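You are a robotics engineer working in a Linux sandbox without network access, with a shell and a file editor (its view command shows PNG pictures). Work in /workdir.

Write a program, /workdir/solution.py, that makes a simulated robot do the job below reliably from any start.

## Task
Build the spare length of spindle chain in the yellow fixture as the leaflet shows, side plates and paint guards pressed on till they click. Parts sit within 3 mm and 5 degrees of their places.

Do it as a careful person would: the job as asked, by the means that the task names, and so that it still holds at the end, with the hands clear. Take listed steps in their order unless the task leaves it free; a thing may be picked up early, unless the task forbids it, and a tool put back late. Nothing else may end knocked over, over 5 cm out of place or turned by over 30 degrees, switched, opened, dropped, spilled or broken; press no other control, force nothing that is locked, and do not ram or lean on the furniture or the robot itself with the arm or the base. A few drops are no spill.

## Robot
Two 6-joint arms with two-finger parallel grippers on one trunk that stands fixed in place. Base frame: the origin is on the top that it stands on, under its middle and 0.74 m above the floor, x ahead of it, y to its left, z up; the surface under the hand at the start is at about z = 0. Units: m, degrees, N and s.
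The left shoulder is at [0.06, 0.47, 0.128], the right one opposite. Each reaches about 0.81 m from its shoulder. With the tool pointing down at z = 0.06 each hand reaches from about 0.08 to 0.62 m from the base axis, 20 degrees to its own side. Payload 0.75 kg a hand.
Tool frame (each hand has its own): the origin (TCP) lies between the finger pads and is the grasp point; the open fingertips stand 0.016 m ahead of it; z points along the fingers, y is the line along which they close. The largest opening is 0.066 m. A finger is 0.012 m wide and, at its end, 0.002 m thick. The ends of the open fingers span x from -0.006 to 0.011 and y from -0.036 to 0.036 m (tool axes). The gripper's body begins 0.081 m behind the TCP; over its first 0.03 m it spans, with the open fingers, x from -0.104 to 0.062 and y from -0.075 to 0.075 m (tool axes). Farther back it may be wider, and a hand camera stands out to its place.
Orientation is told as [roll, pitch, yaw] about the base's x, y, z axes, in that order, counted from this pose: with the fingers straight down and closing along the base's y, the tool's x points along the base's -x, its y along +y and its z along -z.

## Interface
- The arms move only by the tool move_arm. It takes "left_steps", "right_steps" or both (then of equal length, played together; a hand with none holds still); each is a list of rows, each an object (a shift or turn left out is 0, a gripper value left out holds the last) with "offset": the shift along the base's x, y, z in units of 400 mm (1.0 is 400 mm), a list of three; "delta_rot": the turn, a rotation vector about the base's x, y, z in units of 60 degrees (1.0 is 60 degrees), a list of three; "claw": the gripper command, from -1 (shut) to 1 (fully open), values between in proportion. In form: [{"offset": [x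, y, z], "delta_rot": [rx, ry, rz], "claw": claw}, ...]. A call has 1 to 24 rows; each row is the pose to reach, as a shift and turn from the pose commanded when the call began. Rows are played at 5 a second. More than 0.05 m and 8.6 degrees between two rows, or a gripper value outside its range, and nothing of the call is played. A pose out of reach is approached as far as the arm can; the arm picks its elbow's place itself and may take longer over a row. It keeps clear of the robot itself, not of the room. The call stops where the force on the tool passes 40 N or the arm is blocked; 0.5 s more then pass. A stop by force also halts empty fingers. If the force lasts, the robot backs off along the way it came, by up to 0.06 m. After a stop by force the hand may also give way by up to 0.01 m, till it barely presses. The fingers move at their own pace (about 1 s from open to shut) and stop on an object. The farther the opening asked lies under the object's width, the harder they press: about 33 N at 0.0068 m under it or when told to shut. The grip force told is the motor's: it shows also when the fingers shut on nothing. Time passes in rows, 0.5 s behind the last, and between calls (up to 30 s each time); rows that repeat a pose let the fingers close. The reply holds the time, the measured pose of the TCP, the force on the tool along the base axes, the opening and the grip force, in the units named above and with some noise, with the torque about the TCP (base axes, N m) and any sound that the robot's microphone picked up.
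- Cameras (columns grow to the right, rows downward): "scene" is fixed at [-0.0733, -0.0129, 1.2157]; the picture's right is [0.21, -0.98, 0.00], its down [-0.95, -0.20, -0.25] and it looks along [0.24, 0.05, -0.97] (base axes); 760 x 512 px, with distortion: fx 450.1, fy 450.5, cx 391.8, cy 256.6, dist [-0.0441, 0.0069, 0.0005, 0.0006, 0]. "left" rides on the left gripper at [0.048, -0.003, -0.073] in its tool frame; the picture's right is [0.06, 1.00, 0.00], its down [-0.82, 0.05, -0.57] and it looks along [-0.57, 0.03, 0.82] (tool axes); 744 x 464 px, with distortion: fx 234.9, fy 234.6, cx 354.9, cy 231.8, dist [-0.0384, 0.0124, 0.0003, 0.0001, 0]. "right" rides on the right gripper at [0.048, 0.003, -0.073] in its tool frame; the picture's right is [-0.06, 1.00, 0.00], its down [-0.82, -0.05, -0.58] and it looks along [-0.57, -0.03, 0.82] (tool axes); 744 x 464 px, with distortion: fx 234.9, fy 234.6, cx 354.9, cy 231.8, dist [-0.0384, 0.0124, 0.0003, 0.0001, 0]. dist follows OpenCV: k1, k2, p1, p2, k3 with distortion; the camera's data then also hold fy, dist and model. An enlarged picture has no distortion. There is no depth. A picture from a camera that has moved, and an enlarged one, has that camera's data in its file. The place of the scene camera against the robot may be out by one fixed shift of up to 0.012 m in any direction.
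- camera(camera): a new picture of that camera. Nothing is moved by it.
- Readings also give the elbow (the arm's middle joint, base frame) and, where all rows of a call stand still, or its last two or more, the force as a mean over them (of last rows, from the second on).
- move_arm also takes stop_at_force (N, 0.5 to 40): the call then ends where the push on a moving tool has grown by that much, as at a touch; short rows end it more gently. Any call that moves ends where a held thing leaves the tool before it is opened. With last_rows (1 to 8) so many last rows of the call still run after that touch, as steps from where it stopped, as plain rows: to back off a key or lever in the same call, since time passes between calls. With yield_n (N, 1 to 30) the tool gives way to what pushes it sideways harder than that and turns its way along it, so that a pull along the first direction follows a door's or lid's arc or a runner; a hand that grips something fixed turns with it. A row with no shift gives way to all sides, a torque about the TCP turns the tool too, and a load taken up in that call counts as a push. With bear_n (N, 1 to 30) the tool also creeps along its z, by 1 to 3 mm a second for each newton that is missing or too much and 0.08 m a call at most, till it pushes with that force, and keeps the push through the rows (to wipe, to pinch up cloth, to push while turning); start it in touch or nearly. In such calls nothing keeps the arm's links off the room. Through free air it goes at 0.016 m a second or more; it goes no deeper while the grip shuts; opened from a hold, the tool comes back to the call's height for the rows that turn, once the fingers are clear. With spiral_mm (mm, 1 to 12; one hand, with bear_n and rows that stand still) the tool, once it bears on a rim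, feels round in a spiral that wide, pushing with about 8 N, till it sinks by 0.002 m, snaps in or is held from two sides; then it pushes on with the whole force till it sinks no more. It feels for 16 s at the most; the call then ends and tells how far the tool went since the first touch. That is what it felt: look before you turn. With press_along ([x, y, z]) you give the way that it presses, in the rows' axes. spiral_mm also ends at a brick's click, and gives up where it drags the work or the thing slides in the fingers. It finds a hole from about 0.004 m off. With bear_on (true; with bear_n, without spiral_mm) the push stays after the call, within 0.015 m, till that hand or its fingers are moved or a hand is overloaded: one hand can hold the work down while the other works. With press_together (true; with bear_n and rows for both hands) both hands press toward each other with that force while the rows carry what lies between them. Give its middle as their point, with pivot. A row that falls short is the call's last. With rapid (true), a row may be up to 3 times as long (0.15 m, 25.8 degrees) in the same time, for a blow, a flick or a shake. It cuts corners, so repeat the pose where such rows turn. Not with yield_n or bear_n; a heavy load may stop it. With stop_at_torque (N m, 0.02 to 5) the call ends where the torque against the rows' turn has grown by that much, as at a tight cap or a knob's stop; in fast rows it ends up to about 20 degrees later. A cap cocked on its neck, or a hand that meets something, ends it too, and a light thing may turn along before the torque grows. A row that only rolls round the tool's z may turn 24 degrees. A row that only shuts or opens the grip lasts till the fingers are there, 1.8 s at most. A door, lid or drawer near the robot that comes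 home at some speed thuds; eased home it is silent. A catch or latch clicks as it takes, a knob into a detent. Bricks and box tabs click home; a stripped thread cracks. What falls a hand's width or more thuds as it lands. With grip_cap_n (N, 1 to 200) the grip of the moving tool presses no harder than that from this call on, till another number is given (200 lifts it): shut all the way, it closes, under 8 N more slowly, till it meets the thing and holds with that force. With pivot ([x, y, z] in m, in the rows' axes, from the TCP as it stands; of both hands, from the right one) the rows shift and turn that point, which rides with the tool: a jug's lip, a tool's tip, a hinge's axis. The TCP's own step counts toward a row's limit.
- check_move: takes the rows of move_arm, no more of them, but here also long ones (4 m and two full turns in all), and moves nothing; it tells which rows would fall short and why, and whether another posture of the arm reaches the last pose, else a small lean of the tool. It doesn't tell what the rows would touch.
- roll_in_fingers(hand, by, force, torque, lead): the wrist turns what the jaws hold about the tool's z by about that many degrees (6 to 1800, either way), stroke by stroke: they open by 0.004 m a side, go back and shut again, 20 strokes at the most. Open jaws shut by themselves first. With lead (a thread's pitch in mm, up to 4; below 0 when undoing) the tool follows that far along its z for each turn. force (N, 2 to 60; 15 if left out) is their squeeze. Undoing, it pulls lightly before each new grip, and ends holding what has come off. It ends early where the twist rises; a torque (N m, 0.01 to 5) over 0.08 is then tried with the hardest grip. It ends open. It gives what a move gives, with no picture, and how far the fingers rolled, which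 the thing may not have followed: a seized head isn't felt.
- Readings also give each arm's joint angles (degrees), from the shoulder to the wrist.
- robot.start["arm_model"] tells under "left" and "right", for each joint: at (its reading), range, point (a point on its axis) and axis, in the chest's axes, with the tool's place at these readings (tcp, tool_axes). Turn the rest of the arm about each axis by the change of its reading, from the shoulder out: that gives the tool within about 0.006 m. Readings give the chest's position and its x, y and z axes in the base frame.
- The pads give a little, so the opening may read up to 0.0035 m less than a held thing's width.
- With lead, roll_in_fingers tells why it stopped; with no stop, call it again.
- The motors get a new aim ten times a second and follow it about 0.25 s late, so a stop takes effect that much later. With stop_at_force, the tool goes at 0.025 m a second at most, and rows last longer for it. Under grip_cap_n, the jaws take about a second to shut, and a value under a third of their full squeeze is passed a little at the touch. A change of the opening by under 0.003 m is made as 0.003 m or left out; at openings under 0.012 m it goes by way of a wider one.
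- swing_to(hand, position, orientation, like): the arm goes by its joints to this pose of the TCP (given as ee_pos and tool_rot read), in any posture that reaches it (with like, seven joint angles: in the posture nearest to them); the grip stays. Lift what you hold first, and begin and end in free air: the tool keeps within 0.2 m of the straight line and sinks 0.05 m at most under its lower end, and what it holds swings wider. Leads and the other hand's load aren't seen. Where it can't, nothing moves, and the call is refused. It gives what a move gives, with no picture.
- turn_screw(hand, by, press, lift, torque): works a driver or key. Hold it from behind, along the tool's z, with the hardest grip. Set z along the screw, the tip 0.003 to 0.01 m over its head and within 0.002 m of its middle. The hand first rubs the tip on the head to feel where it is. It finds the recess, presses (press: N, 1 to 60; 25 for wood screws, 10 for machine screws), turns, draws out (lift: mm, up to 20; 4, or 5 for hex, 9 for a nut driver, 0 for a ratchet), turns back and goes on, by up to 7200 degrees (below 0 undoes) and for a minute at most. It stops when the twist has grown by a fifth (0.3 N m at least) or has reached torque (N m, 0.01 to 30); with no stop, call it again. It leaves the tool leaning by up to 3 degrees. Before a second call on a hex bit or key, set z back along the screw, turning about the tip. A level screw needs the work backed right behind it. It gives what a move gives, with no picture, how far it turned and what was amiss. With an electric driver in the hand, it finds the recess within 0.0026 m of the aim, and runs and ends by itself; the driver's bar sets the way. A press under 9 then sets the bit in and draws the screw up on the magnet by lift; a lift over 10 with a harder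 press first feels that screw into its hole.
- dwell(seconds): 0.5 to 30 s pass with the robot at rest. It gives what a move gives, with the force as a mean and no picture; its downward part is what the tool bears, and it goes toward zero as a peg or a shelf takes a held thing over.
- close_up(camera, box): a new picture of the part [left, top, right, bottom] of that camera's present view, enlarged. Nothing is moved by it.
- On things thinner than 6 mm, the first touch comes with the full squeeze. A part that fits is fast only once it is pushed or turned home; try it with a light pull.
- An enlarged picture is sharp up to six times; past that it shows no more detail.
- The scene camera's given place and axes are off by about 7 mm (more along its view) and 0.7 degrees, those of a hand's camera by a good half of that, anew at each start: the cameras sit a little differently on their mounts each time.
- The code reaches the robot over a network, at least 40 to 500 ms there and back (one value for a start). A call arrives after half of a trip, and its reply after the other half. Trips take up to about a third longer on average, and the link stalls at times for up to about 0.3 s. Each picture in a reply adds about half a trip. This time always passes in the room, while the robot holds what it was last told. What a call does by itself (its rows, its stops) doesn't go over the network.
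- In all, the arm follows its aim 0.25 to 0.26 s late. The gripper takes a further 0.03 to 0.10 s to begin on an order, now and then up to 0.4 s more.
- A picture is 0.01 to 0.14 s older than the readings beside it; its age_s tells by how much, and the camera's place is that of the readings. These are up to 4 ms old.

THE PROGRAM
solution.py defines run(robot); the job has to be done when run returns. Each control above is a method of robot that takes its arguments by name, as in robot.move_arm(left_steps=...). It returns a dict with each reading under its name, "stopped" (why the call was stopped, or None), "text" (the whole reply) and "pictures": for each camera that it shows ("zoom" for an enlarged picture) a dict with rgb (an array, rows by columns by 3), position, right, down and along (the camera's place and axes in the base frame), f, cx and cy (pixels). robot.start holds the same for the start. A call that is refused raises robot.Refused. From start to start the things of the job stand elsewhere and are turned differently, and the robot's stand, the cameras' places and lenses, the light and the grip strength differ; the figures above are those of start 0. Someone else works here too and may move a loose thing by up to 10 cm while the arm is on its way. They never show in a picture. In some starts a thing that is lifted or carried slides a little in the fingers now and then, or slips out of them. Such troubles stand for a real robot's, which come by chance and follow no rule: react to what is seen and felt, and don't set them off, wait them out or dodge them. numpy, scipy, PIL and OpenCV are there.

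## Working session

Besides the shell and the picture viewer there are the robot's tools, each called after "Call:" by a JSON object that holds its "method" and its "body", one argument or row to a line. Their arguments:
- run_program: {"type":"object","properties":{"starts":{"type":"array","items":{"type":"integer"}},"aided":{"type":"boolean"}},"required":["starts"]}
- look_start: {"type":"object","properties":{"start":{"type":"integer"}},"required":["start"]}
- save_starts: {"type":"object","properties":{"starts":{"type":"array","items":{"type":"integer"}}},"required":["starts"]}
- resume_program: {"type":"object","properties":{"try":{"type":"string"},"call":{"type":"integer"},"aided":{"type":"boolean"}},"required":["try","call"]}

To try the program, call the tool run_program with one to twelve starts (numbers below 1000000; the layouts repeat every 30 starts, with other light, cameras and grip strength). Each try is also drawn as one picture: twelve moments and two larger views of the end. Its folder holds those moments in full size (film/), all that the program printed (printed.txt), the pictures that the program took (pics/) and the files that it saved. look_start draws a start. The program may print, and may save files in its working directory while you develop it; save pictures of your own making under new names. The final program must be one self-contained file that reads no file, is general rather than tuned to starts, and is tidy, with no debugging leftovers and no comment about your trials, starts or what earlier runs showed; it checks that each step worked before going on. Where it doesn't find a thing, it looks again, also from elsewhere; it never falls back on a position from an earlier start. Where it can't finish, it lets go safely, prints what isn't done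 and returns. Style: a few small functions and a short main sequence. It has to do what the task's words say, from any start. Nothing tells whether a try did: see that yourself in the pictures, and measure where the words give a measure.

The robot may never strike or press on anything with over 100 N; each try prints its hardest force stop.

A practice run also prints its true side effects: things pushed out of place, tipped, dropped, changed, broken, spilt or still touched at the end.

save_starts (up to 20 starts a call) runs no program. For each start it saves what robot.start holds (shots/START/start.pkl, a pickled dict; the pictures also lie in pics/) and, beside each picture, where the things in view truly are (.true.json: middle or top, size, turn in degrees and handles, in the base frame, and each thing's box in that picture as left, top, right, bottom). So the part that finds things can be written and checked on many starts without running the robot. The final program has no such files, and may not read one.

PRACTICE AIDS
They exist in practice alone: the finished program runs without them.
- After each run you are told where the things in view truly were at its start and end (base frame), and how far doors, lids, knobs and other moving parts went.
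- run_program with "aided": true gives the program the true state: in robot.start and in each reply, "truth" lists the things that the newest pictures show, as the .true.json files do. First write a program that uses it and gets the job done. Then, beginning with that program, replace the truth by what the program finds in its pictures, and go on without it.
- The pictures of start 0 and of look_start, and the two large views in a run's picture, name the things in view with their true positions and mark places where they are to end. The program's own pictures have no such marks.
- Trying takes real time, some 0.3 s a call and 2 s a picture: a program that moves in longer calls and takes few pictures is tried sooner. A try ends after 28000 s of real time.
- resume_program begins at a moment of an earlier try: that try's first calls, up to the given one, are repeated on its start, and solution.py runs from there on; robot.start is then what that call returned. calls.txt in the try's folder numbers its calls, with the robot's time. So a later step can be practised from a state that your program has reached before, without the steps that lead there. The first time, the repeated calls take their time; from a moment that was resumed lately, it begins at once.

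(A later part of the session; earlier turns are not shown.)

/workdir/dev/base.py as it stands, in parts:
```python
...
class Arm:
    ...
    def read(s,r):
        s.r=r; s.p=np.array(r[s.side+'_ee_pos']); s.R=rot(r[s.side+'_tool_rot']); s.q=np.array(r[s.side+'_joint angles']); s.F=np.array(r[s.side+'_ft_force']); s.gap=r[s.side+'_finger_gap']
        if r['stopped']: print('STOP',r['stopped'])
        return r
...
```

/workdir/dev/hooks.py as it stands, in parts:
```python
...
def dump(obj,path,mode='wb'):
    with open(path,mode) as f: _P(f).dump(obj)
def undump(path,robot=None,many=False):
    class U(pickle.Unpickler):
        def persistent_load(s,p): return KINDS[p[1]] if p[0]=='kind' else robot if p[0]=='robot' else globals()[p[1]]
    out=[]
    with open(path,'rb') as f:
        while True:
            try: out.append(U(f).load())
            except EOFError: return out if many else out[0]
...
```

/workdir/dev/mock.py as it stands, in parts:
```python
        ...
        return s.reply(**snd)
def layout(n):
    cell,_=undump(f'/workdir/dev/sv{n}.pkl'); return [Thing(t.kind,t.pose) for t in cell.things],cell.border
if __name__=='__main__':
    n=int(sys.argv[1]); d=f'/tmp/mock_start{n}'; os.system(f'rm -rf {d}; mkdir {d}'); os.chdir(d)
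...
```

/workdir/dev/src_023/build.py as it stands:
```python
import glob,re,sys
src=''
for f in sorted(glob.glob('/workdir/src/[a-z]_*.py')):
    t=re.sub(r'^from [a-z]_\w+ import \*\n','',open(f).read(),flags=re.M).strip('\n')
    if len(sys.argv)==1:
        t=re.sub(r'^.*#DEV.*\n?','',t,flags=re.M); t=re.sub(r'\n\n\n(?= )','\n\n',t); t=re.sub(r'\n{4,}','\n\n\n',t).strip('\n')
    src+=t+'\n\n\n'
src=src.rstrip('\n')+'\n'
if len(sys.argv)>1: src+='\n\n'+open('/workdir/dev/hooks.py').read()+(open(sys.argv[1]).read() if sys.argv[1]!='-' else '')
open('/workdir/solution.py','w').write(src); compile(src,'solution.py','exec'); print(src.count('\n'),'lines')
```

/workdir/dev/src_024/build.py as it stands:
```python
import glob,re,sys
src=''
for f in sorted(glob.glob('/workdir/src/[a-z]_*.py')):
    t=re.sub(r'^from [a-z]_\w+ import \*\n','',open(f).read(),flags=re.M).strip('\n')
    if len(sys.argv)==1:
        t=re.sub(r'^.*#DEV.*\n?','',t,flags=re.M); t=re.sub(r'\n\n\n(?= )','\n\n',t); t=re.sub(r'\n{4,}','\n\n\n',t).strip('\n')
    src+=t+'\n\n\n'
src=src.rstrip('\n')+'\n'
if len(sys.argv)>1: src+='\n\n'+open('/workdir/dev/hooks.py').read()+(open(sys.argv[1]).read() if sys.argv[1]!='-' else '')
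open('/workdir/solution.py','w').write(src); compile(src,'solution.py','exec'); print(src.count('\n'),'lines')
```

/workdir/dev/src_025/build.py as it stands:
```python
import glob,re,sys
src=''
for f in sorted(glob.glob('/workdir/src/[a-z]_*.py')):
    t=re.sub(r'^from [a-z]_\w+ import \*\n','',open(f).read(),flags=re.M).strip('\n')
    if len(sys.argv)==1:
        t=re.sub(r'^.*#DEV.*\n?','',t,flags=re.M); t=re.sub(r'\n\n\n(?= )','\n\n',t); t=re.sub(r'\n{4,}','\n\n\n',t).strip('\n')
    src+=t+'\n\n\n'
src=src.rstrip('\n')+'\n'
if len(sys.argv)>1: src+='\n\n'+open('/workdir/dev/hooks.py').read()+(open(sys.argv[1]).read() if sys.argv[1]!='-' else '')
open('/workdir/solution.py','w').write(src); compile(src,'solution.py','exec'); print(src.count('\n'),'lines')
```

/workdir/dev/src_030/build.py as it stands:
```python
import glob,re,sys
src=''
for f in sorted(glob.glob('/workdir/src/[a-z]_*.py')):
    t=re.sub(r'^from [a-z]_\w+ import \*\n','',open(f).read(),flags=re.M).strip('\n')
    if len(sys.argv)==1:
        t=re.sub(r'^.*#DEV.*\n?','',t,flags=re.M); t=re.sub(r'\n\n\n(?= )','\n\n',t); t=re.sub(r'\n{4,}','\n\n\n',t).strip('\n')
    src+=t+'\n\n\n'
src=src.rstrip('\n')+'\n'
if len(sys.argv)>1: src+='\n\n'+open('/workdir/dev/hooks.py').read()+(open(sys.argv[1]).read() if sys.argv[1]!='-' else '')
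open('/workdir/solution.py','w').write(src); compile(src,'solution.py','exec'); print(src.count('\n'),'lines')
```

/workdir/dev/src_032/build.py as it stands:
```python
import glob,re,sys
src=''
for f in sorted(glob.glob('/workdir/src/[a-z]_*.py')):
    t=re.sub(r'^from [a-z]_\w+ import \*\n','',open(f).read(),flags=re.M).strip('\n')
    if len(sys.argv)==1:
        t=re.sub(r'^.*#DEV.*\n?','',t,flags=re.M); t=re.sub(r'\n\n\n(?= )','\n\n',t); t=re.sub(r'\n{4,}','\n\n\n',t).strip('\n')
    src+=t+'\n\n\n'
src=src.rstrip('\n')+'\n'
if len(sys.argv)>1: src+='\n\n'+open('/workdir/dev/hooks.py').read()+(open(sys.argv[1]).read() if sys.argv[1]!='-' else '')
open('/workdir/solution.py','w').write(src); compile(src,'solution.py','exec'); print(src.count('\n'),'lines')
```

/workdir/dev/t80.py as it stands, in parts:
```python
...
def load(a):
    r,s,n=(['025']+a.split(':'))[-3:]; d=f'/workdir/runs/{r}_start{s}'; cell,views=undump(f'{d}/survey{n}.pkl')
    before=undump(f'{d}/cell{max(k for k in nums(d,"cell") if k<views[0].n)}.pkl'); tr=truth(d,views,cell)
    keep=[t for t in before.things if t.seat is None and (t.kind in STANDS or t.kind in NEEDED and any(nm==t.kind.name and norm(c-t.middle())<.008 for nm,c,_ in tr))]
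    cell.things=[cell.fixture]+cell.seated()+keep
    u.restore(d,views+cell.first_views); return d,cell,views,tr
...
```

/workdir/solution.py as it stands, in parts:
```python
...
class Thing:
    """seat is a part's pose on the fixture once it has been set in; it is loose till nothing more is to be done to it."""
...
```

```bash
cd /workdir && sed -n 560,1010p solution.py
```

```text
            inner, outer = sample(view.likeness, pixels[own] + np.array([-2, 2])[:, None, None] * normals[own]) @ kind.shades
            steps.append((inner - outer) / 100)
    return np.concatenate(steps).mean() if steps else 0.0


def level_frame(kind, T):
    """The frame on a thing at T that has its middle and the base's axes."""
    return inv(T) @ pose(apply(T, kind.middle))


# ---------------------------------------------------------------- moving an arm

OPEN = 0.066
# Expected errors of an arm: joint zeros, give per newton metre, the camera's place and turn on its mount.
ARM_SPREAD = np.r_[np.array([1.5, 1.5, 1.5, 4, 4, 4]) * DEG, np.array([1e-3, .15, .2, 1, 1, 1e-3]) * DEG, [0.1 * MM] * 3, [0.4 * DEG] * 3]


class Hand:
    """One arm. Poses and joint angles are true ones unless they are called read or aimed."""

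    def __init__(self, robot, side):
        self.robot, self.side = robot, side
        self.shoulder = np.array([0.06, 0.47 if side == 'left' else -0.47, 0.128])
        self.errors, self.shift, self.lag = np.zeros(18), np.zeros(3), np.zeros(6)
        self.held, self.in_hand, self.aim, self.clicked = None, None, None, False
        self.note(robot.start)
        self.told_mount = inv(chain(self.shoulder, self.read)[-1]) @ camera_pose(robot.start['pictures'][side])
        self.wide = View(robot.start['pictures'][side], self)

    def note(self, reply):
        turn = Rotation.from_euler('xyz', reply[self.side + '_tool_rot'], degrees=True).as_rotvec()
        self.read = joints_for(self.shoulder, pose(reply[self.side + '_ee_pos'], turn) @ DOWN)
        self.gap, self.reply = reply[self.side + '_finger_gap'], reply
        self.clicked |= any(sound in str(reply.get('heard')) for sound in ('snap', 'click'))

    def true(self, read, errors=None):
        errors = self.errors if errors is None else errors
        return read + errors[..., :6] + errors[..., 6:12] * loads(read)

    def mount(self, errors=None):
        """The camera in the tool's frame; its errors turn it about the fingertips, which it is set by."""
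        errors = self.errors if errors is None else errors
        tips = pose(TIPS)
        return tips @ pose(self.shift + errors[..., 12:15], errors[..., 15:]) @ inv(tips) @ self.told_mount

    def camera(self, read, errors=None):
        return chain(self.shoulder, self.true(read, errors))[-1] @ self.mount(errors)

    def tool(self):
        return chain(self.shoulder, self.true(self.read))[-1]

    def joints(self):
        return self.true(self.read)

    def play(self, path, gap=None, **options):
        """Follows rows of joint angles, aiming past sag and friction."""
        reads, ways = path + path - self.true(path), [np.zeros(6)]
        reads += path - self.true(reads)
        for step in np.diff(reads, axis=0, prepend=[self.read]):
            ways.append((ways[-1] + step / (0.05 * DEG)).clip(-1, 1))
        self.follow(reads - SAG * loads(reads) + (FRICTION + GEARING * abs(loads(reads))) * ways[1:] - self.lag, gap, **options)

    def follow(self, aims, gap=None, **options):
        """Sends rows of aimed joint angles. A stop is trouble unless one was asked for."""
        while len(aims):
            if self.aim is None:
                self.sync()
            batch, aims = np.split(spaced(self.shoulder, np.r_[[self.aim], aims]), [24])
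            base = chain(self.shoulder, self.aim)[-1]
            self.send([{'offset': list((T[:3, 3] - base[:3, 3]) / 0.4), 'delta_rot': list(twist(T @ inv(base))[3:] / (60 * DEG)), **claw(gap)}
                       for T in chain(self.shoulder, batch)[-1]], batch[-1], **options)
            if self.reply['stopped']:
                if options:
                    return
                raise Trouble(f"the {self.side} arm stopped: {self.reply['stopped']}")

    def send(self, rows, aim, **options):
        """Plays rows that end at the aim; if they stop or fall short, it is no longer known."""
        self.note(self.robot.move_arm(**{self.side + '_steps': rows}, **options))
        self.aim = None if self.reply['stopped'] or 'out of reach' in self.reply['text'] else aim

    def feel_in(self):
        """Bears down lightly and feels round for the way in."""
        self.send([{}] * 3, None, bear_n=5, press_along=[0, 0, -1], spiral_mm=2.5)

    def sync(self):
        """Makes sure of the pose that rows count from, by naming it outright."""
        aim = self.read - SAG * loads(self.read)
        T = chain(self.shoulder, aim)[-1]
        turn = Rotation.from_matrix((T @ inv(DOWN))[:3, :3]).as_euler('xyz', degrees=True)
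        self.note(self.robot.swing_to(hand=self.side, position=list(T[:3, 3]), orientation=list(turn)))
        self.aim = aim

    def line(self, goal, pace=0.02, **options):
        """Moves the tool straight to the goal, by about pace a row at most."""
        start = self.tool()
        step = twist(inv(start) @ goal)
        share = eased(max(norm(step[:3]) / pace, norm(step[3:]) / (5 * DEG)))[:, None]
        self.play(joints_for(self.shoulder, start @ pose(share * step[:3], share * step[3:])), **options)

    def lift(self, height, pace=0.012, **options):
        self.line(raised(self.tool(), height), pace, **options)

    def part(self):
        """The pose of what the fingers hold."""
        return self.tool() @ self.in_hand

    def miss(self, goal, point):
        """How far a point of the tool's frame is from where the goal puts it."""
        return apply(self.tool(), point) - apply(goal, point)

    def settle(self, goal, point=np.zeros(3), within=1 * MM):
        """Comes down on the goal, the same way each time, till a point of the tool's frame is near enough."""
        q = joints_for(self.shoulder, goal)
        back = joints_for(self.shoulder, raised(goal, 8 * MM)) - q
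        back = np.copysign(np.maximum(abs(back), 0.35 * DEG), back)
        for k in range(10):
            self.play(q + np.outer([1, 1, 1, 0.6, 0.3, 0.1, 0, 0, 0], back))
            if norm(self.miss(goal, point) * (1, 1, 0.3)) < within * (1 + k / 16):
                break
            self.lag = (self.lag + max(0.3, 0.8 - 0.2 * k) * (self.joints() - q)).clip(-2 * DEG, 2 * DEG)

    def set_gap(self, gap):
        """Opens or shuts the fingers while the arm stands."""
        self.send([claw(gap)], self.aim)

    def look(self, points=None):
        """A picture, enlarged about the points if some are given."""
        if points is None:
            return View(self.robot.camera(camera=self.side)['pictures'][self.side], self)
        pixels = self.wide.project(apply(inv(self.camera(self.read)), points))
        low, high = pixels.min(0).clip(0, self.wide.size), pixels.max(0).clip(0, self.wide.size)
        half = self.wide.size * np.clip(((high - low) / self.wide.size).max(), 0.2, 0.8) / 2
        middle = np.clip((low + high) / 2, half, self.wide.size - half)
        return View(self.robot.close_up(camera=self.side, box=[*(middle - half), *(middle + half)])['pictures']['zoom'], self, True)


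def claw(gap):
    return {} if gap is None else {'claw': float(np.clip(2 * gap / OPEN - 1, -1, 1))}


def eased(rows):
    """Shares of a way for a move of so many full rows, with a soft start and a softer end."""
    for n in range(1, 200):
        speeds = np.minimum(1, np.minimum((np.arange(n) + 1) / 2, ((n - np.arange(n)) / 3.5) ** 1.5))
        if speeds.sum() >= rows:
            break
    return np.cumsum(speeds) / speeds.sum()


def strides(shoulder, path):
    """The steps along a path of joint angles, in units of the longest row."""
    T = chain(shoulder, path)[-1]
    steps = twist(inv(T[:-1]) @ T[1:])
    return np.maximum(norm(steps[:, :3], axis=1) / 0.048, norm(steps[:, 3:], axis=1) / (8.3 * DEG))


def spaced(shoulder, path):
    """The path after its first row, with rows put in where a step is too long."""
    while (steps := strides(shoulder, path)).max() >= 1:
        path = np.concatenate([path[:1]] + [np.linspace(a, b, int(n) + 2)[1:] for a, b, n in zip(path, path[1:], steps)])
    return path[1:]


# ---------------------------------------------------------------- keeping clear

LOWEST = np.array([-170, -60, -58, -110, 12, -172]) * DEG
HIGHEST = np.array([170, 68, 75, 110, 120, 172]) * DEG
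RANDOM = np.random.default_rng(0)


def patch(a, b, c, d, across, along):
    """Balls (x, y, z, radius) that fill the patch between the rows a-b and c-d, given in mm."""
    return np.linspace(np.linspace(a, b, across), np.linspace(c, d, across), along).reshape(-1, 4) * MM


def row(a, b, count):
    return np.linspace(a, b, count) * MM


FINGER_BALLS = np.r_[patch((-2, .8, 14.7, 1.3), (6, .8, 14.7, 1.3), (-8, 8, -15, 6), (7, 9.5, -15, 7), 3, 7),
                     patch((-11, 10, -27, 8), (11, 11, -27, 9), (-17, 13, -60, 12), (19, 13, -52, 13), 3, 3)]
BODY_BALLS = np.r_[patch((-10, -60, -94, 25), (10, -60, -94, 25), (-10, 60, -94, 25), (10, 60, -94, 25), 2, 6),
                   row((52, 0, -79, 18), (30, 0, -95, 16), 2), row((-88, 0, -113, 35), (0, 0, -130, 33), 3)]
WRIST_BALLS = row((0, 0, -165, 32), (0, 0, -200, 34), 2)
FOREARM_BALLS = row((0, 0, 0, 42), (240, 0, 0, 32), 6)
UPPER_BALLS = row((0, 0, 150, 32), (0, 0, 300, 38), 4)

TOP = [(np.eye(4), np.array([(300, 0, -101, 900, 1200, 100, 1)]) * MM)]
# The wall to the left, the feet of the arms and the camera's pole.
ROOM = [(np.eye(4), np.array([(300, 671, 400, 900, 100, 500, 1), (0, 0, 20, 0, 0, 45, 52)]
                             + [(60, y, 0, 0, 0, 80, 75) for y in (-470, 470)]
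                             + [(60, y, -60, 0, 0, 0, 125) for y in (-470, 470)]) * MM),
        (pose(0.08 * Z, -17 * DEG * Y), np.array([(0, 0, 250, 0, 0, 250, 38)]) * MM)]
# What may stand on the table before it has been looked at.
UNSEEN = [(np.eye(4), np.array([(300, 0, 0, 400, 900, 100, 1), (550, 0, 0, 200, 900, 175, 1)]) * MM),
          (pose(0.45 * X), LEAFLET.boxes * (1, 1, 1, 1, 5, 1, 1))]


class Obstacles:
    """Rounded boxes, from pairs of a pose and the boxes in it."""

    def __init__(self, groups):
        backs = np.concatenate([inv(T @ pose(boxes[:, :3])) for T, boxes in groups])
        sizes = np.concatenate([boxes[:, 3:] for _, boxes in groups]).astype(np.float32)
        self.backs, self.half, self.rounding = backs[:, :3].transpose(1, 2, 0).astype(np.float32), sizes[:, :3].T, sizes[:, 3]

    def distance(self, points):
        points = np.concatenate([points, np.ones_like(points[..., :1])], -1).astype(np.float32)
        squares = sum(np.maximum(abs(points @ self.backs[k]) - self.half[k], 0) ** 2 for k in range(3))
        return (np.sqrt(squares) - self.rounding).min(-1)

    def room(self, balls):
        return (self.distance(balls[..., :3]) - balls[..., 3]).min(-1)


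def arm_boxes(hand):
    links = chain(hand.shoulder, hand.joints())
    return [(links[k], np.array(boxes) * MM) for k, boxes in
            ((1, [(0, 0, 150, 0, 0, 150, 45)]), (2, [(150, 0, 0, 150, 0, 0, 45)]), (6, [(-20, 0, -90, 60, 45, 80, 35)]))]


def balls_of(kind, T):
    """Balls that fill a thing's boxes at the pose T."""
    balls = []
    for box in kind.boxes:
        radius = max(box[6], 3 * MM)
        ticks = [np.linspace(c - h, c + h, int(np.ceil(1.3 * h / radius)) + 1) for c, h in zip(box[:3], box[3:6])]
        balls += [(*apply(T, point), radius) for point in np.stack(np.meshgrid(*ticks), -1).reshape(-1, 3)]
    return np.array(balls)


def clearance(hand, obstacles, q, gap, load=np.zeros((0, 4))):
    """The least distance of arm, hand and load from the obstacles and from one another, for each row of q."""
    links, finger = chain(hand.shoulder, q), FINGER_BALLS + (0, gap / 2, 0, 0)
    groups = [(6, BODY_BALLS), (2, FOREARM_BALLS), (1, UPPER_BALLS), (6, np.r_[WRIST_BALLS, finger, finger * (1, -1, 1, 1), load])]
    places = [(links[k][:, None, :3, :3] @ balls[:, :3, None])[..., 0] + links[k][:, None, :3, 3] for k, balls in groups]
    outer = obstacles.distance(np.concatenate(places, 1)) - np.concatenate([balls[:, 3] for _, balls in groups])
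    own = norm(places[0][:, :, None] - places[1][:, None], axis=3) - BODY_BALLS[:, 3, None] - FOREARM_BALLS[:, 3]
    return np.minimum(outer.min(1), own.min((1, 2)) + 0.01)


def hidden(hand, obstacles, tool, point):
    """Whether something stands in the camera's line of sight to the point, or close behind it."""
    eye = apply(tool, hand.mount()[:3, 3])
    line = point + np.outer(np.r_[-0.7:-0.2:0.04, 0.25:1:0.06], point - eye)
    return bool((obstacles.distance(line) < 2 * MM)[line[:, 2] > 0.07].any())


def strain(q):
    """How awkward postures are, a nearly straight arm most of all; infinite outside the range that is used."""
    room = np.minimum(q - LOWEST, HIGHEST - q)
    return np.where((room > 0).all(-1), np.exp(-room.clip(0) / (12 * DEG)) @ (0.6, 0.6, 3, 0.6, 0.6, 0.6), np.inf)


def find_path(hand, obstacles, goal, gap, load):
    """Rows of joint angles on a smooth, clear curve from where the arm is to the goal."""
    start = hand.joints()

    def curve(bend):
        return lambda t: start + np.outer(t, goal - start) + 3 * np.outer(t * (1 - t) ** 2, bend[0]) + 3 * np.outer(t * t * (1 - t), bend[1])

    ends = clearance(hand, obstacles, np.array([start, goal]), gap, load) - 0.002
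    for margin, size in product((0.012, 0.008, 0.004), np.linspace(0, 1, 300)):
        bend = [0.9 * size ** 0.6 * RANDOM.normal((0, -.35, -.25, 0, .4, 0), (.3, .4, .45, .5, .45, .8))
                + sign * (goal - start) / 3 * RANDOM.choice([0, 1]) for sign in (-1, 1)]
        path = curve(bend)
        q = path(np.linspace(0, 1, 20))
        if size and ((q < np.minimum(LOWEST, start) - 2 * DEG) | (q > np.maximum(HIGHEST, start) + 2 * DEG)).any():
            continue
        for count in (12, int(strides(hand.shoulder, q).sum() * 8) + 12):
            t = np.linspace(0, 1, count)
            gone = np.r_[0, np.cumsum(strides(hand.shoulder, path(t)))] * 0.048
            needed = margin * np.minimum(1, np.minimum(ends[0] / margin + 12 * gone, ends[1] / margin + 12 * (gone[-1] - gone)))
            if (clearance(hand, obstacles, path(t), gap, load) < needed).any():
                break
        else:
            return path(np.interp(eased(gone[-1] / 0.044) * gone[-1], gone, t))
    raise Trouble(f'no clear way for the {hand.side} arm')


# ---------------------------------------------------------------- the work place

# Tool places, turns about the vertical and tilts from which the table is looked over; the first is the arm's rest.
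VIEWPOINTS = {'left': [((0.31, 0.38, 0.26), 0, 0), ((0.26, 0.14, 0.25), 0, -12), ((0.20, 0.20, 0.25), 180, 5), ((0.27, 0.15, 0.21), -90, 10),
                       ((0.37, 0.22, 0.25), 0, 0), ((0.26, 0.22, 0.24), 80, -15)],
              'right': [((0.30, -0.47, 0.26), 0, 0), ((0.27, -0.10, 0.25), 0, -12), ((0.20, -0.12, 0.25), 180, 5), ((0.27, -0.13, 0.21), 90, 10),
                        ((0.40, -0.12, 0.26), 0, 12)]}
SIGHTING_FLOOR = np.diag(np.square([0.3 * MM] * 3 + [0.1 * DEG] * 3))


def tool_pose(place, yaw, tilt):
    return pose(place, yaw * DEG * Z) @ pose(turn=-tilt * DEG * Y) @ DOWN


class Thing:
    """seat is a part's pose on the fixture once it has been set in; it is loose till nothing more is to be done to it."""

    def __init__(self, kind, T):
        self.kind, self.pose, self.seat, self.loose = kind, T, None, True

    def middle(self):
        return apply(self.pose, self.kind.middle)


class Cell:
    """The robot and what is known of the things around it.

    vacated lists the kinds and poses of parts that are gone from there; upset tells where one of a kind was last lost.
    first_views and first_things keep the first look over the table, to tell later what has changed.
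    doubt grows while a step keeps failing, and lets chance into the choice of a way."""

    def __init__(self, robot):
        self.hands = [Hand(robot, side) for side in ('left', 'right')]
        self.fixture, self.things, self.sightings, self.fences, self.border = None, [], [], [], None
        self.vacated, self.upset, self.first_views, self.first_things, self.doubt = [], {}, [], [], 0.0

    def other(self, hand):
        return self.hands[hand is self.hands[0]]

    def all(self, kind):
        return [thing for thing in self.things if thing.kind is kind]

    def free(self, kind):
        return [thing for thing in self.all(kind) if thing.seat is None]

    def next_parts(self, kind):
        """The parts to choose from; one that lies astray on the fixture comes first."""
        astray = [thing for thing in self.free(kind) if (abs(apply(inv(self.fixture.pose), thing.middle())[:2]) < (0.15, 0.03)).all()]
        return astray or self.free(kind)

    def seated(self):
        return [thing for thing in self.things if thing.seat is not None]

    def missing(self):
        return [kind for kind in NEEDED if len(self.all(kind)) < NEEDED[kind]]

    def lose(self, thing):
        self.things.remove(thing)
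        self.upset[thing.kind] = thing.middle()

    def seats(self, step):
        """The poses that a step of the leaflet has still to fill."""
        taken = [thing.seat[0, 3] for thing in self.all(step.kind) if thing.seat is not None]
        return [self.fixture.pose @ pose((u * MM, 0, step.height * MM)) for u in step.places if all(abs(u * MM - t) > 0.01 for t in taken)]

    def cover(self):
        """The tall things, which may hide others."""
        return [(thing.kind.solids, thing.pose) for thing in self.things if thing.kind in SPINDLES]

    def bodies(self, without=()):
        """The boxes of all that stands on our side of the table."""
        return ROOM + [(thing.pose, thing.kind.boxes) for thing in self.things if thing not in without]

    def standing(self, without=()):
        return self.bodies(without) + self.fences

    def obstacles(self, hand, without=None, arms=True):
        unseen = [] if all(self.all(kind) for kind in STANDS) else UNSEEN
        return Obstacles(TOP + self.standing((without, hand.held)) + unseen + (arm_boxes(self.other(hand)) if arms else []))

    def move(self, hand, goal, gap=None):
        """Takes the tool to the goal on a clear way, the other arm having gone to its rest."""
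        self.rest(self.other(hand))
        self.travel(hand, goal, gap)

    def resting(self, hand):
        return norm(hand.miss(tool_pose(*VIEWPOINTS[hand.side][0]), np.zeros(3))) < 0.05

    def rest(self, hand):
        if not self.resting(hand):
            self.travel(hand, tool_pose(*VIEWPOINTS[hand.side][0]))

    def travel(self, hand, goal, gap=None):
        hand.lag = np.zeros(6)
        slid = [hand.in_hand, hand.in_hand @ pose(-0.015 * Z)] if hand.held else []
        load = np.concatenate([np.zeros((0, 4))] + [balls_of(hand.held.kind, T) for T in slid])
        hand.play(find_path(hand, self.obstacles(hand), joints_for(hand.shoulder, goal), max(hand.gap, gap or 0), load), gap)

    def sight(self, view, T, weight):
        """Notes where a view shows the fixture."""
        self.sightings.append((view.hand, view.joints, inv(view.camera()) @ T, inv(inv(weight + 1e-3 * np.eye(6)) + SIGHTING_FLOOR)))

    def calibrate(self, rounds=3):
        """Finds the arms' errors and the fixture's place that explain all sightings best."""
        x = np.r_[twist(self.fixture.pose)[[0, 1, 5]], self.hands[0].errors, self.hands[1].errors]
        prior = np.diag(np.r_[0.0, 0, 0, ARM_SPREAD ** -2, ARM_SPREAD ** -2])
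        for _ in range(rounds):
            trials = x + 1e-6 * np.eye(len(x) + 1, len(x), -1)
            fixtures, A, b = pose(trials[:, :3] * (1, 1, 0), trials[:, :3] * Z), prior.copy(), -prior @ x
            for hand, read, seen, weight in self.sightings:
                errors = np.split(trials[:, 3:], 2, axis=1)[self.hands.index(hand)]
                misses = twist(inv(hand.camera(read, errors) @ seen) @ fixtures)
                J, W = (misses[1:] - misses[0]).T * 1e6, weight / (1 + misses[0] @ weight @ misses[0] / 12)
                A, b = A + J.T @ W @ J, b - J.T @ W @ misses[0]
            x = x + np.linalg.solve(A, b)
        self.fixture.pose = pose(x[:3] * (1, 1, 0), x[:3] * Z)
        self.hands[0].errors, self.hands[1].errors = np.split(x[3:], 2)
        for thing in self.seated():
            thing.pose = self.fixture.pose @ thing.seat


def find_fingertips(hand):
    """Sets where the camera sits on the hand from a picture of the open fingers, if that shows them well."""
    view = hand.look(apply(hand.tool(), np.array([(0, -58, 16), (0, 58, 16), (25, 0, 16), (-15, 0, 0)]) * MM))
    fingers, view.fingers, tool = view.fingers, [], view.camera() @ inv(hand.mount())
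    guesses = [tool @ pose((x * MM, y * MM, 0)) for x, y in product((0, -7, 7, -14, 14), repeat=2)]
    T, score, _ = best_fit([view], fingers, guesses, [4 * MM] * 3 + [1e-4] * 3, np.array([8, 5, 3, 1]) * MM)
    if score > 0.42:
        hand.shift = -(inv(tool) @ T)[:3, 3]


# ---------------------------------------------------------------- finding things

LEVEL = np.array([10 * MM, 10 * MM, 1 * MM, 0.01, 0.01, 0.3])
ASKEW = np.array([4 * MM] * 3 + [0.15] * 3)
# What a match gains by being where a part is expected, or where nothing else explains what is seen.
LIKELY = 0.12


def nearest_turn(kind, T, like):
    """Of the poses that look the same as T, the one nearest to like."""
    options = T @ kind.turns
    return options[norm(twist(inv(like) @ options)[:, 3:], axis=1).argmin()]


def area(x_low, x_high, y_low, y_high):
    return (TABLE[..., 0] > x_low) & (TABLE[..., 0] < x_high) & (TABLE[..., 1] > y_low) & (TABLE[..., 1] < y_high)


def register(cell, views):
    """Finds the fixture in the views, and by it the errors of the arms."""
    known = len(cell.sightings)
    for view in views:
        guesses = [cell.fixture.pose] if cell.fixture else []
        if not any(sighting[0] is view.hand for sighting in cell.sightings):
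            guesses += matches(top_view([view], 12 * MM), FIXTURE, np.eye(4), area(0.1, 0.42, -0.2, 0.3), 2)
        fits = [fit([view], FIXTURE.solids, T, [0.02] * 3 + [0.06] * 3, np.array([20, 12, 6, 3]) * MM) for T in guesses]
        T, score, weight = max(fits, key=lambda found: found[1], default=(None, 0, None))
        if score > 0.55:
            cell.fixture = cell.fixture or Thing(FIXTURE, T)
            cell.sight(view, nearest_turn(FIXTURE, T, cell.fixture.pose), weight)
            cell.calibrate()
    if cell.fixture:
        del cell.sightings[known:]
        for view in views:
            T, score, weight = fit([view], FIXTURE.solids, cell.fixture.pose, [0.005] * 3 + [0.02] * 3, np.array([8, 4, 2]) * MM)
            if score > 0.55:
                cell.sight(view, T, weight)
        cell.calibrate()
```

```bash
cd /workdir && cp solution.py /tmp/clean_solution.py && python3 src/build.py - && python3 - <<'EOF'
import sys; sys.path[:0]=['/workdir','/workdir/dev']
from u import *
import solution as M
from solution import *
cell,_=undump('/workdir/dev/sv12.pkl')
names={id(v):k for k,v in vars(M).items() if isinstance(v,Kind)}
pickle.dump(([(names[id(t.kind)],t.pose) for t in cell.things],cell.border),open('/workdir/dev/plain12.pkl','wb'))
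print(len(cell.things))
EOF
python3 src/build.py && python3 - <<'EOF'
s=open('/workdir/dev/mock.py').read()
a=s.index('def layout(n):'); b=s.index("if __name__")
s=s[:a]+"def layout(n):\n    things,border=pickle.load(open(f'/workdir/dev/plain{n}.pkl','rb')); return [Thing(getattr(M,k),T) for k,T in things],border\n"+s[b:]
open('/workdir/dev/mock.py','w').write(s)
EOF
(timeout 540 python3 dev/mock.py 12 0.004 0 > /tmp/mock_a.txt 2>&1 &) ; timeout 540 python3 dev/mock.py 42 0 0.05 > /tmp/mock_b.txt 2>&1; sleep 1; tail -n 15 /tmp/mock_a.txt /tmp/mock_b.txt
```

```text
1867 lines
24
1747 lines
==> /tmp/mock_a.txt <==

==> /tmp/mock_b.txt <==
MOCK moved black spindle
MOCK moved paint guard
Trying again: a black spindle is not where it was
The chain is built.
mock 42 seated 20 snapped 7 sim 931s real 315s
```

```bash
cd /workdir && sed -n 1010,1390p solution.py
```

```text
def good_views(views, kind, T):
    """The views that show a thing at T well, the nearest first."""
    good = [view for view in views if view.shows(apply(inv(view.camera()) @ T, kind.points)).mean() > 0.3
            and norm(view.camera()[:3, 3] - T[:3, 3]) < 2.2 * view.camera()[2, 3]]
    return sorted(good, key=lambda view: norm(view.camera()[:3, 3] - T[:3, 3]))


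def examine(views, kind, T, cover, spread=LEVEL):
    """Lays a thing that is near T on the views; returns its pose and how good the match is, up to 1."""
    good = good_views(views, kind, T)
    T, score, _ = fit(good, kind.solids, T, spread, np.array([9, 5, 2]) * MM, cover, level_frame(kind, T))
    colour = score - agreement(good, BLACK_SPINDLE, T, cover) if kind is SILVER_SPINDLE else agreement(good, kind, T, cover)
    return T, (score + colour) / 2 * (1 if len(good) > 1 else 0.85)


def cells_near(boxes, margin=4 * MM):
    """The cells of the table on which these boxes stand."""
    near = Obstacles(boxes).distance(TABLE[::2, ::2] + 10 * MM * Z) < margin
    return near.repeat(2, 0).repeat(2, 1)[:len(TABLE), :TABLE.shape[1]]


def free_cells(cell):
    """The cells of the table that are ours and on which nothing known stands."""
    return ~cells_near(cell.standing()) & (TABLE[..., 1] > cell.border - 0.02)


def find_border(cell, top):
    """Fences off what lies beyond the yellow line to the right."""
    yellow = top[..., 2].mean(0) * (TABLE[0, :, 1] < -0.15)
    cell.border = TABLE[0, yellow.argmax(), 1] if yellow.max() > 0.25 else TABLE[0, 0, 1]
    boxes = np.array([(450, -125, 0, 270, 100, 25, 1), (450, -150, 0, 270, 100, 95, 1), (620, -150, 0, 120, 100, 260, 1)])
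    cell.fences = [(pose(cell.border * Y), boxes * MM)]


def find_stand(cell, views, top, kind, allowed, before):
    """Adds the rack, the tray or the leaflet; if the views do not show it, it stays where it was known before."""
    found = [examine(views, kind, T, cell.cover()) for T in before + matches(top, kind, np.eye(4), allowed & free_cells(cell), 3)]
    for T, _ in sorted(found, key=lambda match: -match[1])[:1]:
        found += [examine(views, kind, levelled(T) @ pose(way * np.ptp(kind.points, axis=0) / 15), cell.cover()) for way in (X, -X, Y, -Y)]
    T, quality = max(found + [(T, 0.36) for T in before], key=lambda match: match[1], default=(None, 0))
    if quality > 0.35:
        cell.things.append(Thing(kind, T))


def slots(cell):
    """The kinds and poses of the parts that the tray and the rack may hold."""
    return ([(SIDE_PLATE, tray.pose @ pose((0, v * MM, 20 * MM))) for tray in cell.all(TRAY) for v in TRAY_ROWS]
            + [(kind, rack.pose @ pose((u * MM, 0, 10 * MM))) for rack in cell.all(RACK) for u in RACK_PEGS for kind in SPINDLES])


def claimed(cell, thing, slack=3 * MM):
    """Whether something known is already where the thing would be, even if that were higher by the slack."""
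    loose = [other for kind in NEEDED for other in cell.free(kind)]
    bodies = [(other.pose, other.kind.boxes if other in loose else other.kind.boxes[:1]) for other in cell.things if other.kind is not LEAFLET]
    room = Obstacles(TOP + ROOM + bodies).distance(balls_of(thing.kind, raised(thing.pose, slack))[:, :3]).min()
    return room < -0.5 * MM or any(norm(other.middle() - thing.middle()) < 0.012 for other in loose + cell.all(thing.kind))


def add_parts(cell, found, least):
    """Adds the best of the parts that were found, down to the least quality for their kind, till their numbers are full."""
    for kind, T, quality in sorted(found, key=lambda match: -match[2]):
        if quality > least(kind) and kind in cell.missing() and not claimed(cell, Thing(kind, T)):
            cell.things.append(Thing(kind, T))


def match_part(cell, views, kind, guess, bonus=0.0, spread=LEVEL):
    """The kind, pose and quality of a part near the guess. A pose that one was seen to have left counts less.

    A plate's faces look alike, so the upper one is taken for its top."""
    T, quality = examine(views, kind, guess, cell.cover(), spread)
    if kind is SIDE_PLATE and T[2, 2] < 0:
        T = T @ pose(3 * MM * Z, np.pi * X)
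    left = sum(other is kind and norm(apply(T, kind.middle) - apply(was, kind.middle)) < 8 * MM and abs(T[:3, 2] @ was[:3, 2]) > 0.8
               for other, was in cell.vacated)
    return kind, T, quality + bonus - 0.12 * left


def unexplained(cell, view):
    """The view with no likeness where something known has that colour."""
    likeness, view = view.likeness, copy(view)
    view.likeness = likeness * (1 - np.dstack([view.silhouette(cell.things, [tone], 3) for tone in (DARK, LIGHT, YELLOW)]))
    return view


def changed(cell, view, kind):
    """The view with a likeness map of what may be a lost part: a change since the first look, in its colour where things stand."""
    alike, view = view.likeness @ np.uint8(kind.shades), copy(view)
    for old in cell.first_views:
        if old.hand is view.hand and abs(old.joints - view.joints).max() < 3 * DEG:
            things = [thing for thing in cell.things + cell.first_things if thing.kind is not LEAFLET]
            alike = view.changes(old) * np.where(view.silhouette(things, (DARK, LIGHT, YELLOW, GREY, CHROME, None), 4), alike, 100)
    view.likeness = np.uint8(alike[..., None] * kind.shades)
    return view


def patches(views, allowed, count):
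    """The middles of the small patches that the views agree on best, at any height."""
    heights = np.arange(0, 64, 7) * MM
    tops = [np.ptp(top_view(views, height), axis=2) for height in heights]
    layers = np.array([cv2.GaussianBlur(top, (0, 0), 3) - cv2.GaussianBlur(top, (0, 0), 15) for top in tops])
    best, found = layers.max(0) * allowed, []
    while len(found) < count and best.max() > 0.05:
        near = norm(TABLE - TABLE.reshape(-1, 3)[best.argmax()], axis=2) < 0.04
        weights = np.maximum(layers[:, near] - best.max() / 2, 0)
        found.append((weights.sum(0) @ TABLE[near] + weights.sum(1) @ heights * Z) / weights.sum())
        best[near] = 0
    return found


def tumbles(cell, views, kind, place, lean, spread):
    """The poses that fit the views best of a part that has come down on the place, leaning by about so much."""
    ground, balls, heights = Obstacles(TOP + cell.bodies()), balls_of(kind, np.eye(4)), np.arange(-30, 60) * MM
    near, fits = good_views(views, kind, pose(place - kind.middle))[:4], []
    for _ in range(100 if lean else 40):
        rest = kind.rests[RANDOM.integers(len(kind.rests))]
        point = kind.middle + RANDOM.random() * (balls[RANDOM.integers(len(balls)), :3] - kind.middle)
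        T = (pose(place + RANDOM.normal(0, 6 * MM, 3) * (1, 1, 0), RANDOM.uniform(-np.pi, np.pi) * Z)
             @ pose(turn=RANDOM.normal(0, lean, 3)) @ pose(-apply(rest, point)) @ rest)
        rooms = ground.room(np.c_[apply(T, balls[:, :3]), balls[:, 3]] + heights[:, None, None] * (0, 0, 1, 0))
        T = raised(T, heights[(rooms > -1.5 * MM).argmax()])
        fits.append(fit(near, kind.solids, T, 2 * spread, np.array([12, 7, 3]) * MM, (), level_frame(kind, T)))
    return [T for T, _, _ in sorted(fits, key=lambda found: -found[1])[:len(fits) // 12]]


def against(cell, kind, T):
    """What speaks against a lost part being at T: that it floats, sinks into things or leans on nothing,
    that it is far from where it was lost, or that it may be a stretch of the yellow line."""
    beside, below = (Obstacles(boxes).room(balls_of(kind, T)) for boxes in (cell.bodies(), TOP))
    leans = max(((rest @ kind.turns)[:, 2, :3] @ T[2, :3]).max() for rest in kind.rests) < 0.985
    amiss = max(0, -min(beside, below) - 2 * MM, (beside if leans else min(beside, below)) - 1 * MM)
    way = norm((T[:3, 3] - cell.upset.get(kind, T[:3, 3]))[:2])
    line = kind is SIDE_PLATE and T[1, 3] < cell.border + 0.01 + 0.015 * (abs(T[1, 0]) < 0.3)
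    return 20 * amiss + 1.5 * np.clip(way - 0.1, 0, 0.1) + line


def match_strays(cell, views, kind):
    """Matches for a lost part, which may lie any way up, on other things or leaning on them."""
    views = [unexplained(cell, view) for view in views]
    changes = [changed(cell, view, kind) for view in views]
    ours = ~cells_near(ROOM + [(leaflet.pose, LEAFLET.boxes) for leaflet in cell.all(LEAFLET)], 0) & (TABLE[..., 1] > cell.border - 0.02)
    far = norm(TABLE - cell.upset[kind], axis=2) - 0.1 if kind in cell.upset else np.zeros(ours.shape)
    top, places = top_view(changes, 5 * MM), patches(changes, ours * (1 - 5 * far.clip(0, 0.1)), 3)
    found = [match_part(cell, views, kind, T, LIKELY) for rest in kind.rests for T in matches(top, kind, rest, ours, 6)]
    for (lean, spread, bonus), place in product(((0, LEVEL, LIKELY), (0.3, ASKEW, 0.08), (2, ASKEW, 0.08)), places):
        found += [match_part(cell, views, kind, T, bonus, spread) for T in tumbles(cell, views, kind, place, lean, spread)]
    return [(kind, T, quality - against(cell, kind, T)) for _, T, quality in found]


def match_seat(cell, views, kind, T):
    """The match for a lost part that has come down over its seat.

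    There a roller link shows only by how dark it makes the place, and a plate only by its edges."""
    good = good_views(views, kind, T)[:6]
    if kind is ROLLER_LINK and good:
        points = apply(T, [solid.middle for solid in kind.solids if solid.tone is DARK])[None]
        return kind, T, np.mean([sample(view.likeness, view.project(apply(inv(view.camera()), points)))[..., 0] for view in good]) / 100
    if kind is SIDE_PLATE:
        cover = [(thing.kind.solids, thing.pose) for thing in [cell.fixture] + cell.seated()]
        T, score, _ = fit(good, kind.solids, T, LEVEL / 3, np.array([5, 3, 2]) * MM, cover, level_frame(kind, T))
        return kind, T, score - 0.05
    return match_part(cell, views, kind, T, LIKELY / 2, LEVEL / 6)


def take_stock(cell, views):
    """Finds all anew that is not yet on the fixture: first where it is likely to be, then anywhere."""
    top, known = top_view(views, 5 * MM), [(thing.kind, thing.pose) for thing in cell.things if thing.seat is None]
    if cell.border is None:
        find_border(cell, top)
    cell.things = [cell.fixture] + cell.seated()
    for kind, allowed in zip(STANDS, (area(0.2, 0.7, -1, 1), area(0, 0.5, -1, 1), area(0.4, 0.7, -0.2, 0.55))):
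        find_stand(cell, views, top, kind, allowed, [levelled(T) for other, T in known if other is kind])
    found = [match_part(cell, views, kind, T, LIKELY) for kind, T in slots(cell) + known if kind in cell.missing()]
    add_parts(cell, found, lambda kind: 0.42 if kind in (SIDE_PLATE, *SPINDLES) and kind not in cell.upset else 0.75)
    free = free_cells(cell)
    found += [match_part(cell, views, kind, T) for kind in (PIN_LINK, ROLLER_LINK, GUARD) if kind in cell.missing() and kind not in cell.upset
              for T in matches(top, kind, kind.rests[0], free, 10)]
    add_parts(cell, found, lambda kind: 0.65 if kind in cell.upset else 0.42)
    for step in LEAFLET_STEPS:
        if step.kind in cell.missing() and (cell.upset or cell.doubt):
            found += match_strays(cell, views, step.kind)
            found += [match_seat(cell, views, step.kind, raised(T, height * MM)) for T in cell.seats(step) for height in (0, step.entry)]
    add_parts(cell, found, lambda kind: 0.42 - 0.06 * cell.doubt)


def look_over(cell, hand, scatter):
    """Pictures from where the hand first looked, shifted by up to scatter and raised where something stands in the way."""
    views, first = [], [chain(hand.shoulder, hand.true(view.joints))[-1] for view in cell.first_views if view.hand is hand]
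    for T in first or [tool_pose(*point) for point in VIEWPOINTS[hand.side][1:] + VIEWPOINTS[hand.side][:hand.side == 'left']]:
        shifts = scatter * RANDOM.uniform(-1, 1, (20, 3))
        goals = np.array([pose(T[:3, 3] + (dx, dy, 0.004 * k), 9 * turn * Z) @ pose(-T[:3, 3]) @ T for k, (dx, dy, turn) in enumerate(shifts)])
        q = joints_for(hand.shoulder, goals)
        good = np.isfinite(strain(q)) & (clearance(hand, cell.obstacles(hand, arms=False), q, OPEN) > 0.015)
        if good.any():
            cell.move(hand, goals[good][0], OPEN)
            if not hand.shift.any():
                find_fingertips(hand)
            views.append(hand.look())
    return views


def survey(cell):
    """Looks the table over, and again from elsewhere if something is not found or there is much doubt."""
    views = []
    for scatter in (0, 0.06):
        views += [view for hand in cell.hands for view in look_over(cell, hand, scatter)]
        if not all(any(sighting[0] is hand for sighting in cell.sightings) for hand in cell.hands):
            register(cell, views)
        if cell.fixture and (scatter or cell.doubt < 1):
            take_stock(cell, views)
            if not cell.first_views:
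                cell.first_views, cell.first_things = list(views), [copy(thing) for thing in cell.things]
            if not cell.missing() and all(cell.all(kind) for kind in STANDS):
                return


# ---------------------------------------------------------------- taking a part

AWKWARD = 6.0
IN_FINGERS = np.array([2 * MM, 0.7 * MM, 2 * MM, 0.03, 0.06, 0.03])


def efforts(cell, hand, thing, poses, tool, gap):
    """How awkward, tight and blind it is to bring the tool down on a thing at each of the poses; infinite where it can't be done.

    Also returns, for each pose, the one that looks alike and is the easiest."""
    options = np.array(poses)[:, None] @ thing.kind.turns
    tools, heights = options @ tool, np.array([0, 0.012, 0.03, thing.kind.rise])
    level = (abs(tools[..., 2, 1]) < (0.135 if len(thing.kind.turns) > 4 else 0.5)) & (tools[..., 2, 2] < 0.1)
    costs, least, best = np.full(level.shape, np.inf), np.full(len(poses), np.inf), options[:, 0].copy()
    costs[level] = strain(joints_for(hand.shoulder, raised(tools[level], heights[:, None]))).max(0) + 6 * abs(tools[level][:, 2, 1])
    if np.isfinite(costs).any():
        obstacles = cell.obstacles(hand, thing, arms=False)
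        for i, k in zip(*np.unravel_index(costs.argsort(None), costs.shape)):
            if costs[i, k] + 0.1 < least[i]:
                room = clearance(hand, obstacles, joints_for(hand.shoulder, raised(tools[i, k], heights)), gap).min()
                cost = costs[i, k] + 3 * np.exp(-room / (3 * MM)) + 1.5 * hidden(hand, obstacles, tools[i, k], options[i, k, :3, 3])
                if cost < least[i] and room > (0.5 - cell.doubt) * MM:
                    least[i], best[i] = cost, options[i, k]
    return least, best


class Plan:
    """Which hand takes a thing with which hold, and the poses of the thing at the start and at the goal."""

    def __init__(self, cost=np.inf, thing=None, hand=None, hold=None, start=None, goal=None):
        self.cost, self.thing, self.hand, self.hold, self.start, self.goal = cost, thing, hand, hold, start, goal


def best_plan(cell, things, goals, holds, onward=0.0):
    """The easiest way to bring one of the things to one of the goals; onward adds a cost for each goal."""
    best = Plan()
    for hold, hand, thing in product(sorted(holds, key=lambda hold: hold.cost), cell.hands, things):
        liking = hold.cost + cell.doubt * RANDOM.uniform(-0.5, 0.5)
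        if liking + np.min(onward) < best.cost:
            (taking,), (start,) = efforts(cell, hand, thing, [thing.pose], hold.tool, hold.opening)
            if liking + taking + np.min(onward) < best.cost:
                setting, ends = efforts(cell, hand, thing, goals, hold.tool, hold.opening)
                costs = liking + taking + setting + onward
                if costs.min() < best.cost:
                    best = Plan(costs.min(), thing, hand, hold, start, ends[costs.argmin()])
    return best


def free_places(cell, thing, rests, count=120):
    """Poses chosen by chance in which the thing could rest on the table, clear of all else."""
    places = RANDOM.uniform((0.08, cell.border + 0.04, 0), (0.45, 0.4, 0), (10 * count, 3))
    poses = pose(places, np.outer(RANDOM.uniform(-np.pi, np.pi, len(places)), Z)) @ np.array(rests)[RANDOM.integers(len(rests), size=len(places))]
    balls, ground = balls_of(thing.kind, np.eye(4)), Obstacles(cell.standing([thing]))
    rooms = np.array([ground.room(np.c_[apply(T, balls[:, :3]), balls[:, 3]]) for T in poses])
    return poses[rooms > min(0.02, rooms.max() / 2)][:count]


def stopovers(cell, thing, places, goals, holds, onward=0.0):
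    """The places from which a thing is the easiest to bring to one of the goals, and the cost of that."""
    ways = [(hold.cost + np.min(efforts(cell, hand, thing, goals, hold.tool, hold.opening)[0] + onward), hand, hold)
            for hand, hold in product(cell.hands, holds)]
    costs = (cost + efforts(cell, hand, thing, places, hold.tool, hold.opening)[0]
             for cost, hand, hold in sorted(ways, key=lambda way: way[0]) if cost < np.inf)
    costs = np.min([np.full(len(places), np.inf), *islice((row for row in costs if row.min() < np.inf), 4)], axis=0)
    best = costs.argsort()[:25]
    return places[best], costs[best]


def find_detour(cell, later, thing, goals, limit):
    """A plan to lay a thing where it can be taken to one of the goals at a cost under the limit, once the cell is as it will be later.

    One that has fallen over may first have to be laid where it can be stood up."""
    kind, holds = thing.kind, thing.kind.holds + thing.kind.spare
    places = free_places(cell, thing, kind.rests[:1])
    places, costs = stopovers(later, thing, places, goals, [hold for hold in kind.holds if hold.sink or kind is not SIDE_PLATE])
    costs[costs >= limit] = np.inf
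    plan = best_plan(cell, [thing], places, holds, costs)
    if plan.cost < costs.min() + 2 * AWKWARD or len(kind.rests) == 1 or costs.min() == np.inf:
        return plan
    places, costs = stopovers(cell, thing, free_places(cell, thing, kind.rests[1:]), places, holds, costs)
    return min(plan, best_plan(cell, [thing], places, holds, costs + 2), key=lambda plan: plan.cost)


def around(kind, T, margin):
    return np.concatenate([apply(T, kind.points) + d * margin for d in (X, -X, Y, -Y)])


def spot(hand, thing, widely, spread, cover=(), least=0.3):
    """Sets the pose of a thing that should be near from a close picture, and tells whether it is there."""
    view = hand.look(around(thing.kind, thing.pose, (16 if widely else 5) * MM))
    T, score, _ = best_fit([view], thing.kind.solids, nearby(thing.pose, (9 if widely else 3) * MM), spread,
                           np.array((7, 4, 2, 1) if widely else (3, 1.5, 1)) * MM, cover, level_frame(thing.kind, thing.pose))
    thing.pose = T if score > least else thing.pose
    return score > least


def take(cell, plan):
    """Looks at the thing from above and from close by, grips it and lifts it."""
    hand, thing, hold, kind = plan.hand, plan.thing, plan.hold, plan.thing.kind
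    thing.pose = plan.start
    cell.move(hand, raised(thing.pose @ hold.tool, kind.rise), hold.opening)
    for widely, heights in ((True, (kind.rise - 0.004, 0.012)), (False, (-hold.sink,))):
        if not spot(hand, thing, widely, [5 * MM, 5 * MM, 2 * MM, 0.01, 0.01, 0.1], (), 0.24 if kind in cell.upset else 0.3):
            give_up(cell, plan, f'a {kind.name} is not where it was')
        for height in heights:
            hand.line(raised(thing.pose @ hold.tool, height), 0.012)
    hand.set_gap(0)
    if not hold.width - 4.5 * MM < hand.gap < hold.width + 2 * MM:
        hand.set_gap(hold.opening)
        give_up(cell, plan, f'the fingers missed a {kind.name}')
    hand.held, hand.in_hand = thing, inv(hand.tool()) @ thing.pose
    hand.in_hand[1, 3] -= apply(hand.in_hand, hold.contact)[1]
    cell.vacated.append((kind, thing.pose))
    hand.lift(kind.rise)


def give_up(cell, plan, why):
    """Draws the open fingers back from a thing, which has to be found anew."""
    plan.hand.line(raised(plan.thing.pose @ plan.hold.tool, plan.thing.kind.rise), 0.012)
    cell.lose(plan.thing)
    cell.vacated.append((plan.thing.kind, plan.thing.pose))
    raise Trouble(why)


def let_go(hand):
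    thing, hand.held = hand.held, None
    thing.pose = hand.tool() @ hand.in_hand
    hand.set_gap(hand.gap + 9 * MM)
    hand.lift(thing.kind.rise)


def lay_down(cell, hand, goal, drop=0.0):
    """Lays what the hand holds on the table; where the fingers stand out below it, it is let go that much higher.

    A plate that is stood on its edge or end falls flat and has to be found anew."""
    thing = hand.held
    cell.move(hand, raised(goal, drop + thing.kind.rise) @ inv(hand.in_hand))
    find_in_fingers(hand, hand.look(around(thing.kind, hand.part(), 0.02)), (), True)
    hand.line(raised(goal, drop + 8 * MM) @ inv(hand.in_hand), 0.012)
    hand.line(raised(goal, drop - 2 * MM) @ inv(hand.in_hand), 0.004)
    let_go(hand)
    thing.pose = goal
    if thing.kind is SIDE_PLATE and goal[2, 2] < 0.9:
        cell.lose(thing)


def put_away(cell, hand):
    """Lays what the hand holds on the table wherever that is the easiest."""
    for drop in (0.0, 0.008, 0.02):
        places = raised(free_places(cell, hand.held, hand.held.kind.rests), drop)
        costs, places = efforts(cell, hand, hand.held, places, inv(hand.in_hand), hand.gap + 9 * MM)
        if costs.min() < np.inf:
            return lay_down(cell, hand, raised(places[costs.argmin()], -drop), drop)
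    raise Trouble(f'no place to lay a {hand.held.kind.name} down')


def threaded(cell, thing):
    """Whether a part may be on a pin or peg, or in a pocket."""
    holes = apply(inv(cell.fixture.pose) @ thing.pose, np.outer((0, *ENDS), MM * X))
    stored = any(kind is thing.kind and norm((T - thing.pose)[:3, 3]) < 6 * MM for kind, T in slots(cell))
    return abs(thing.pose[2, 2]) > 0.8 and (stored or thing.kind in SPINDLES or (abs(holes[:, :2]) < (0.13, 5 * MM)).all(1).any())


def better_places(cell, thing):
```

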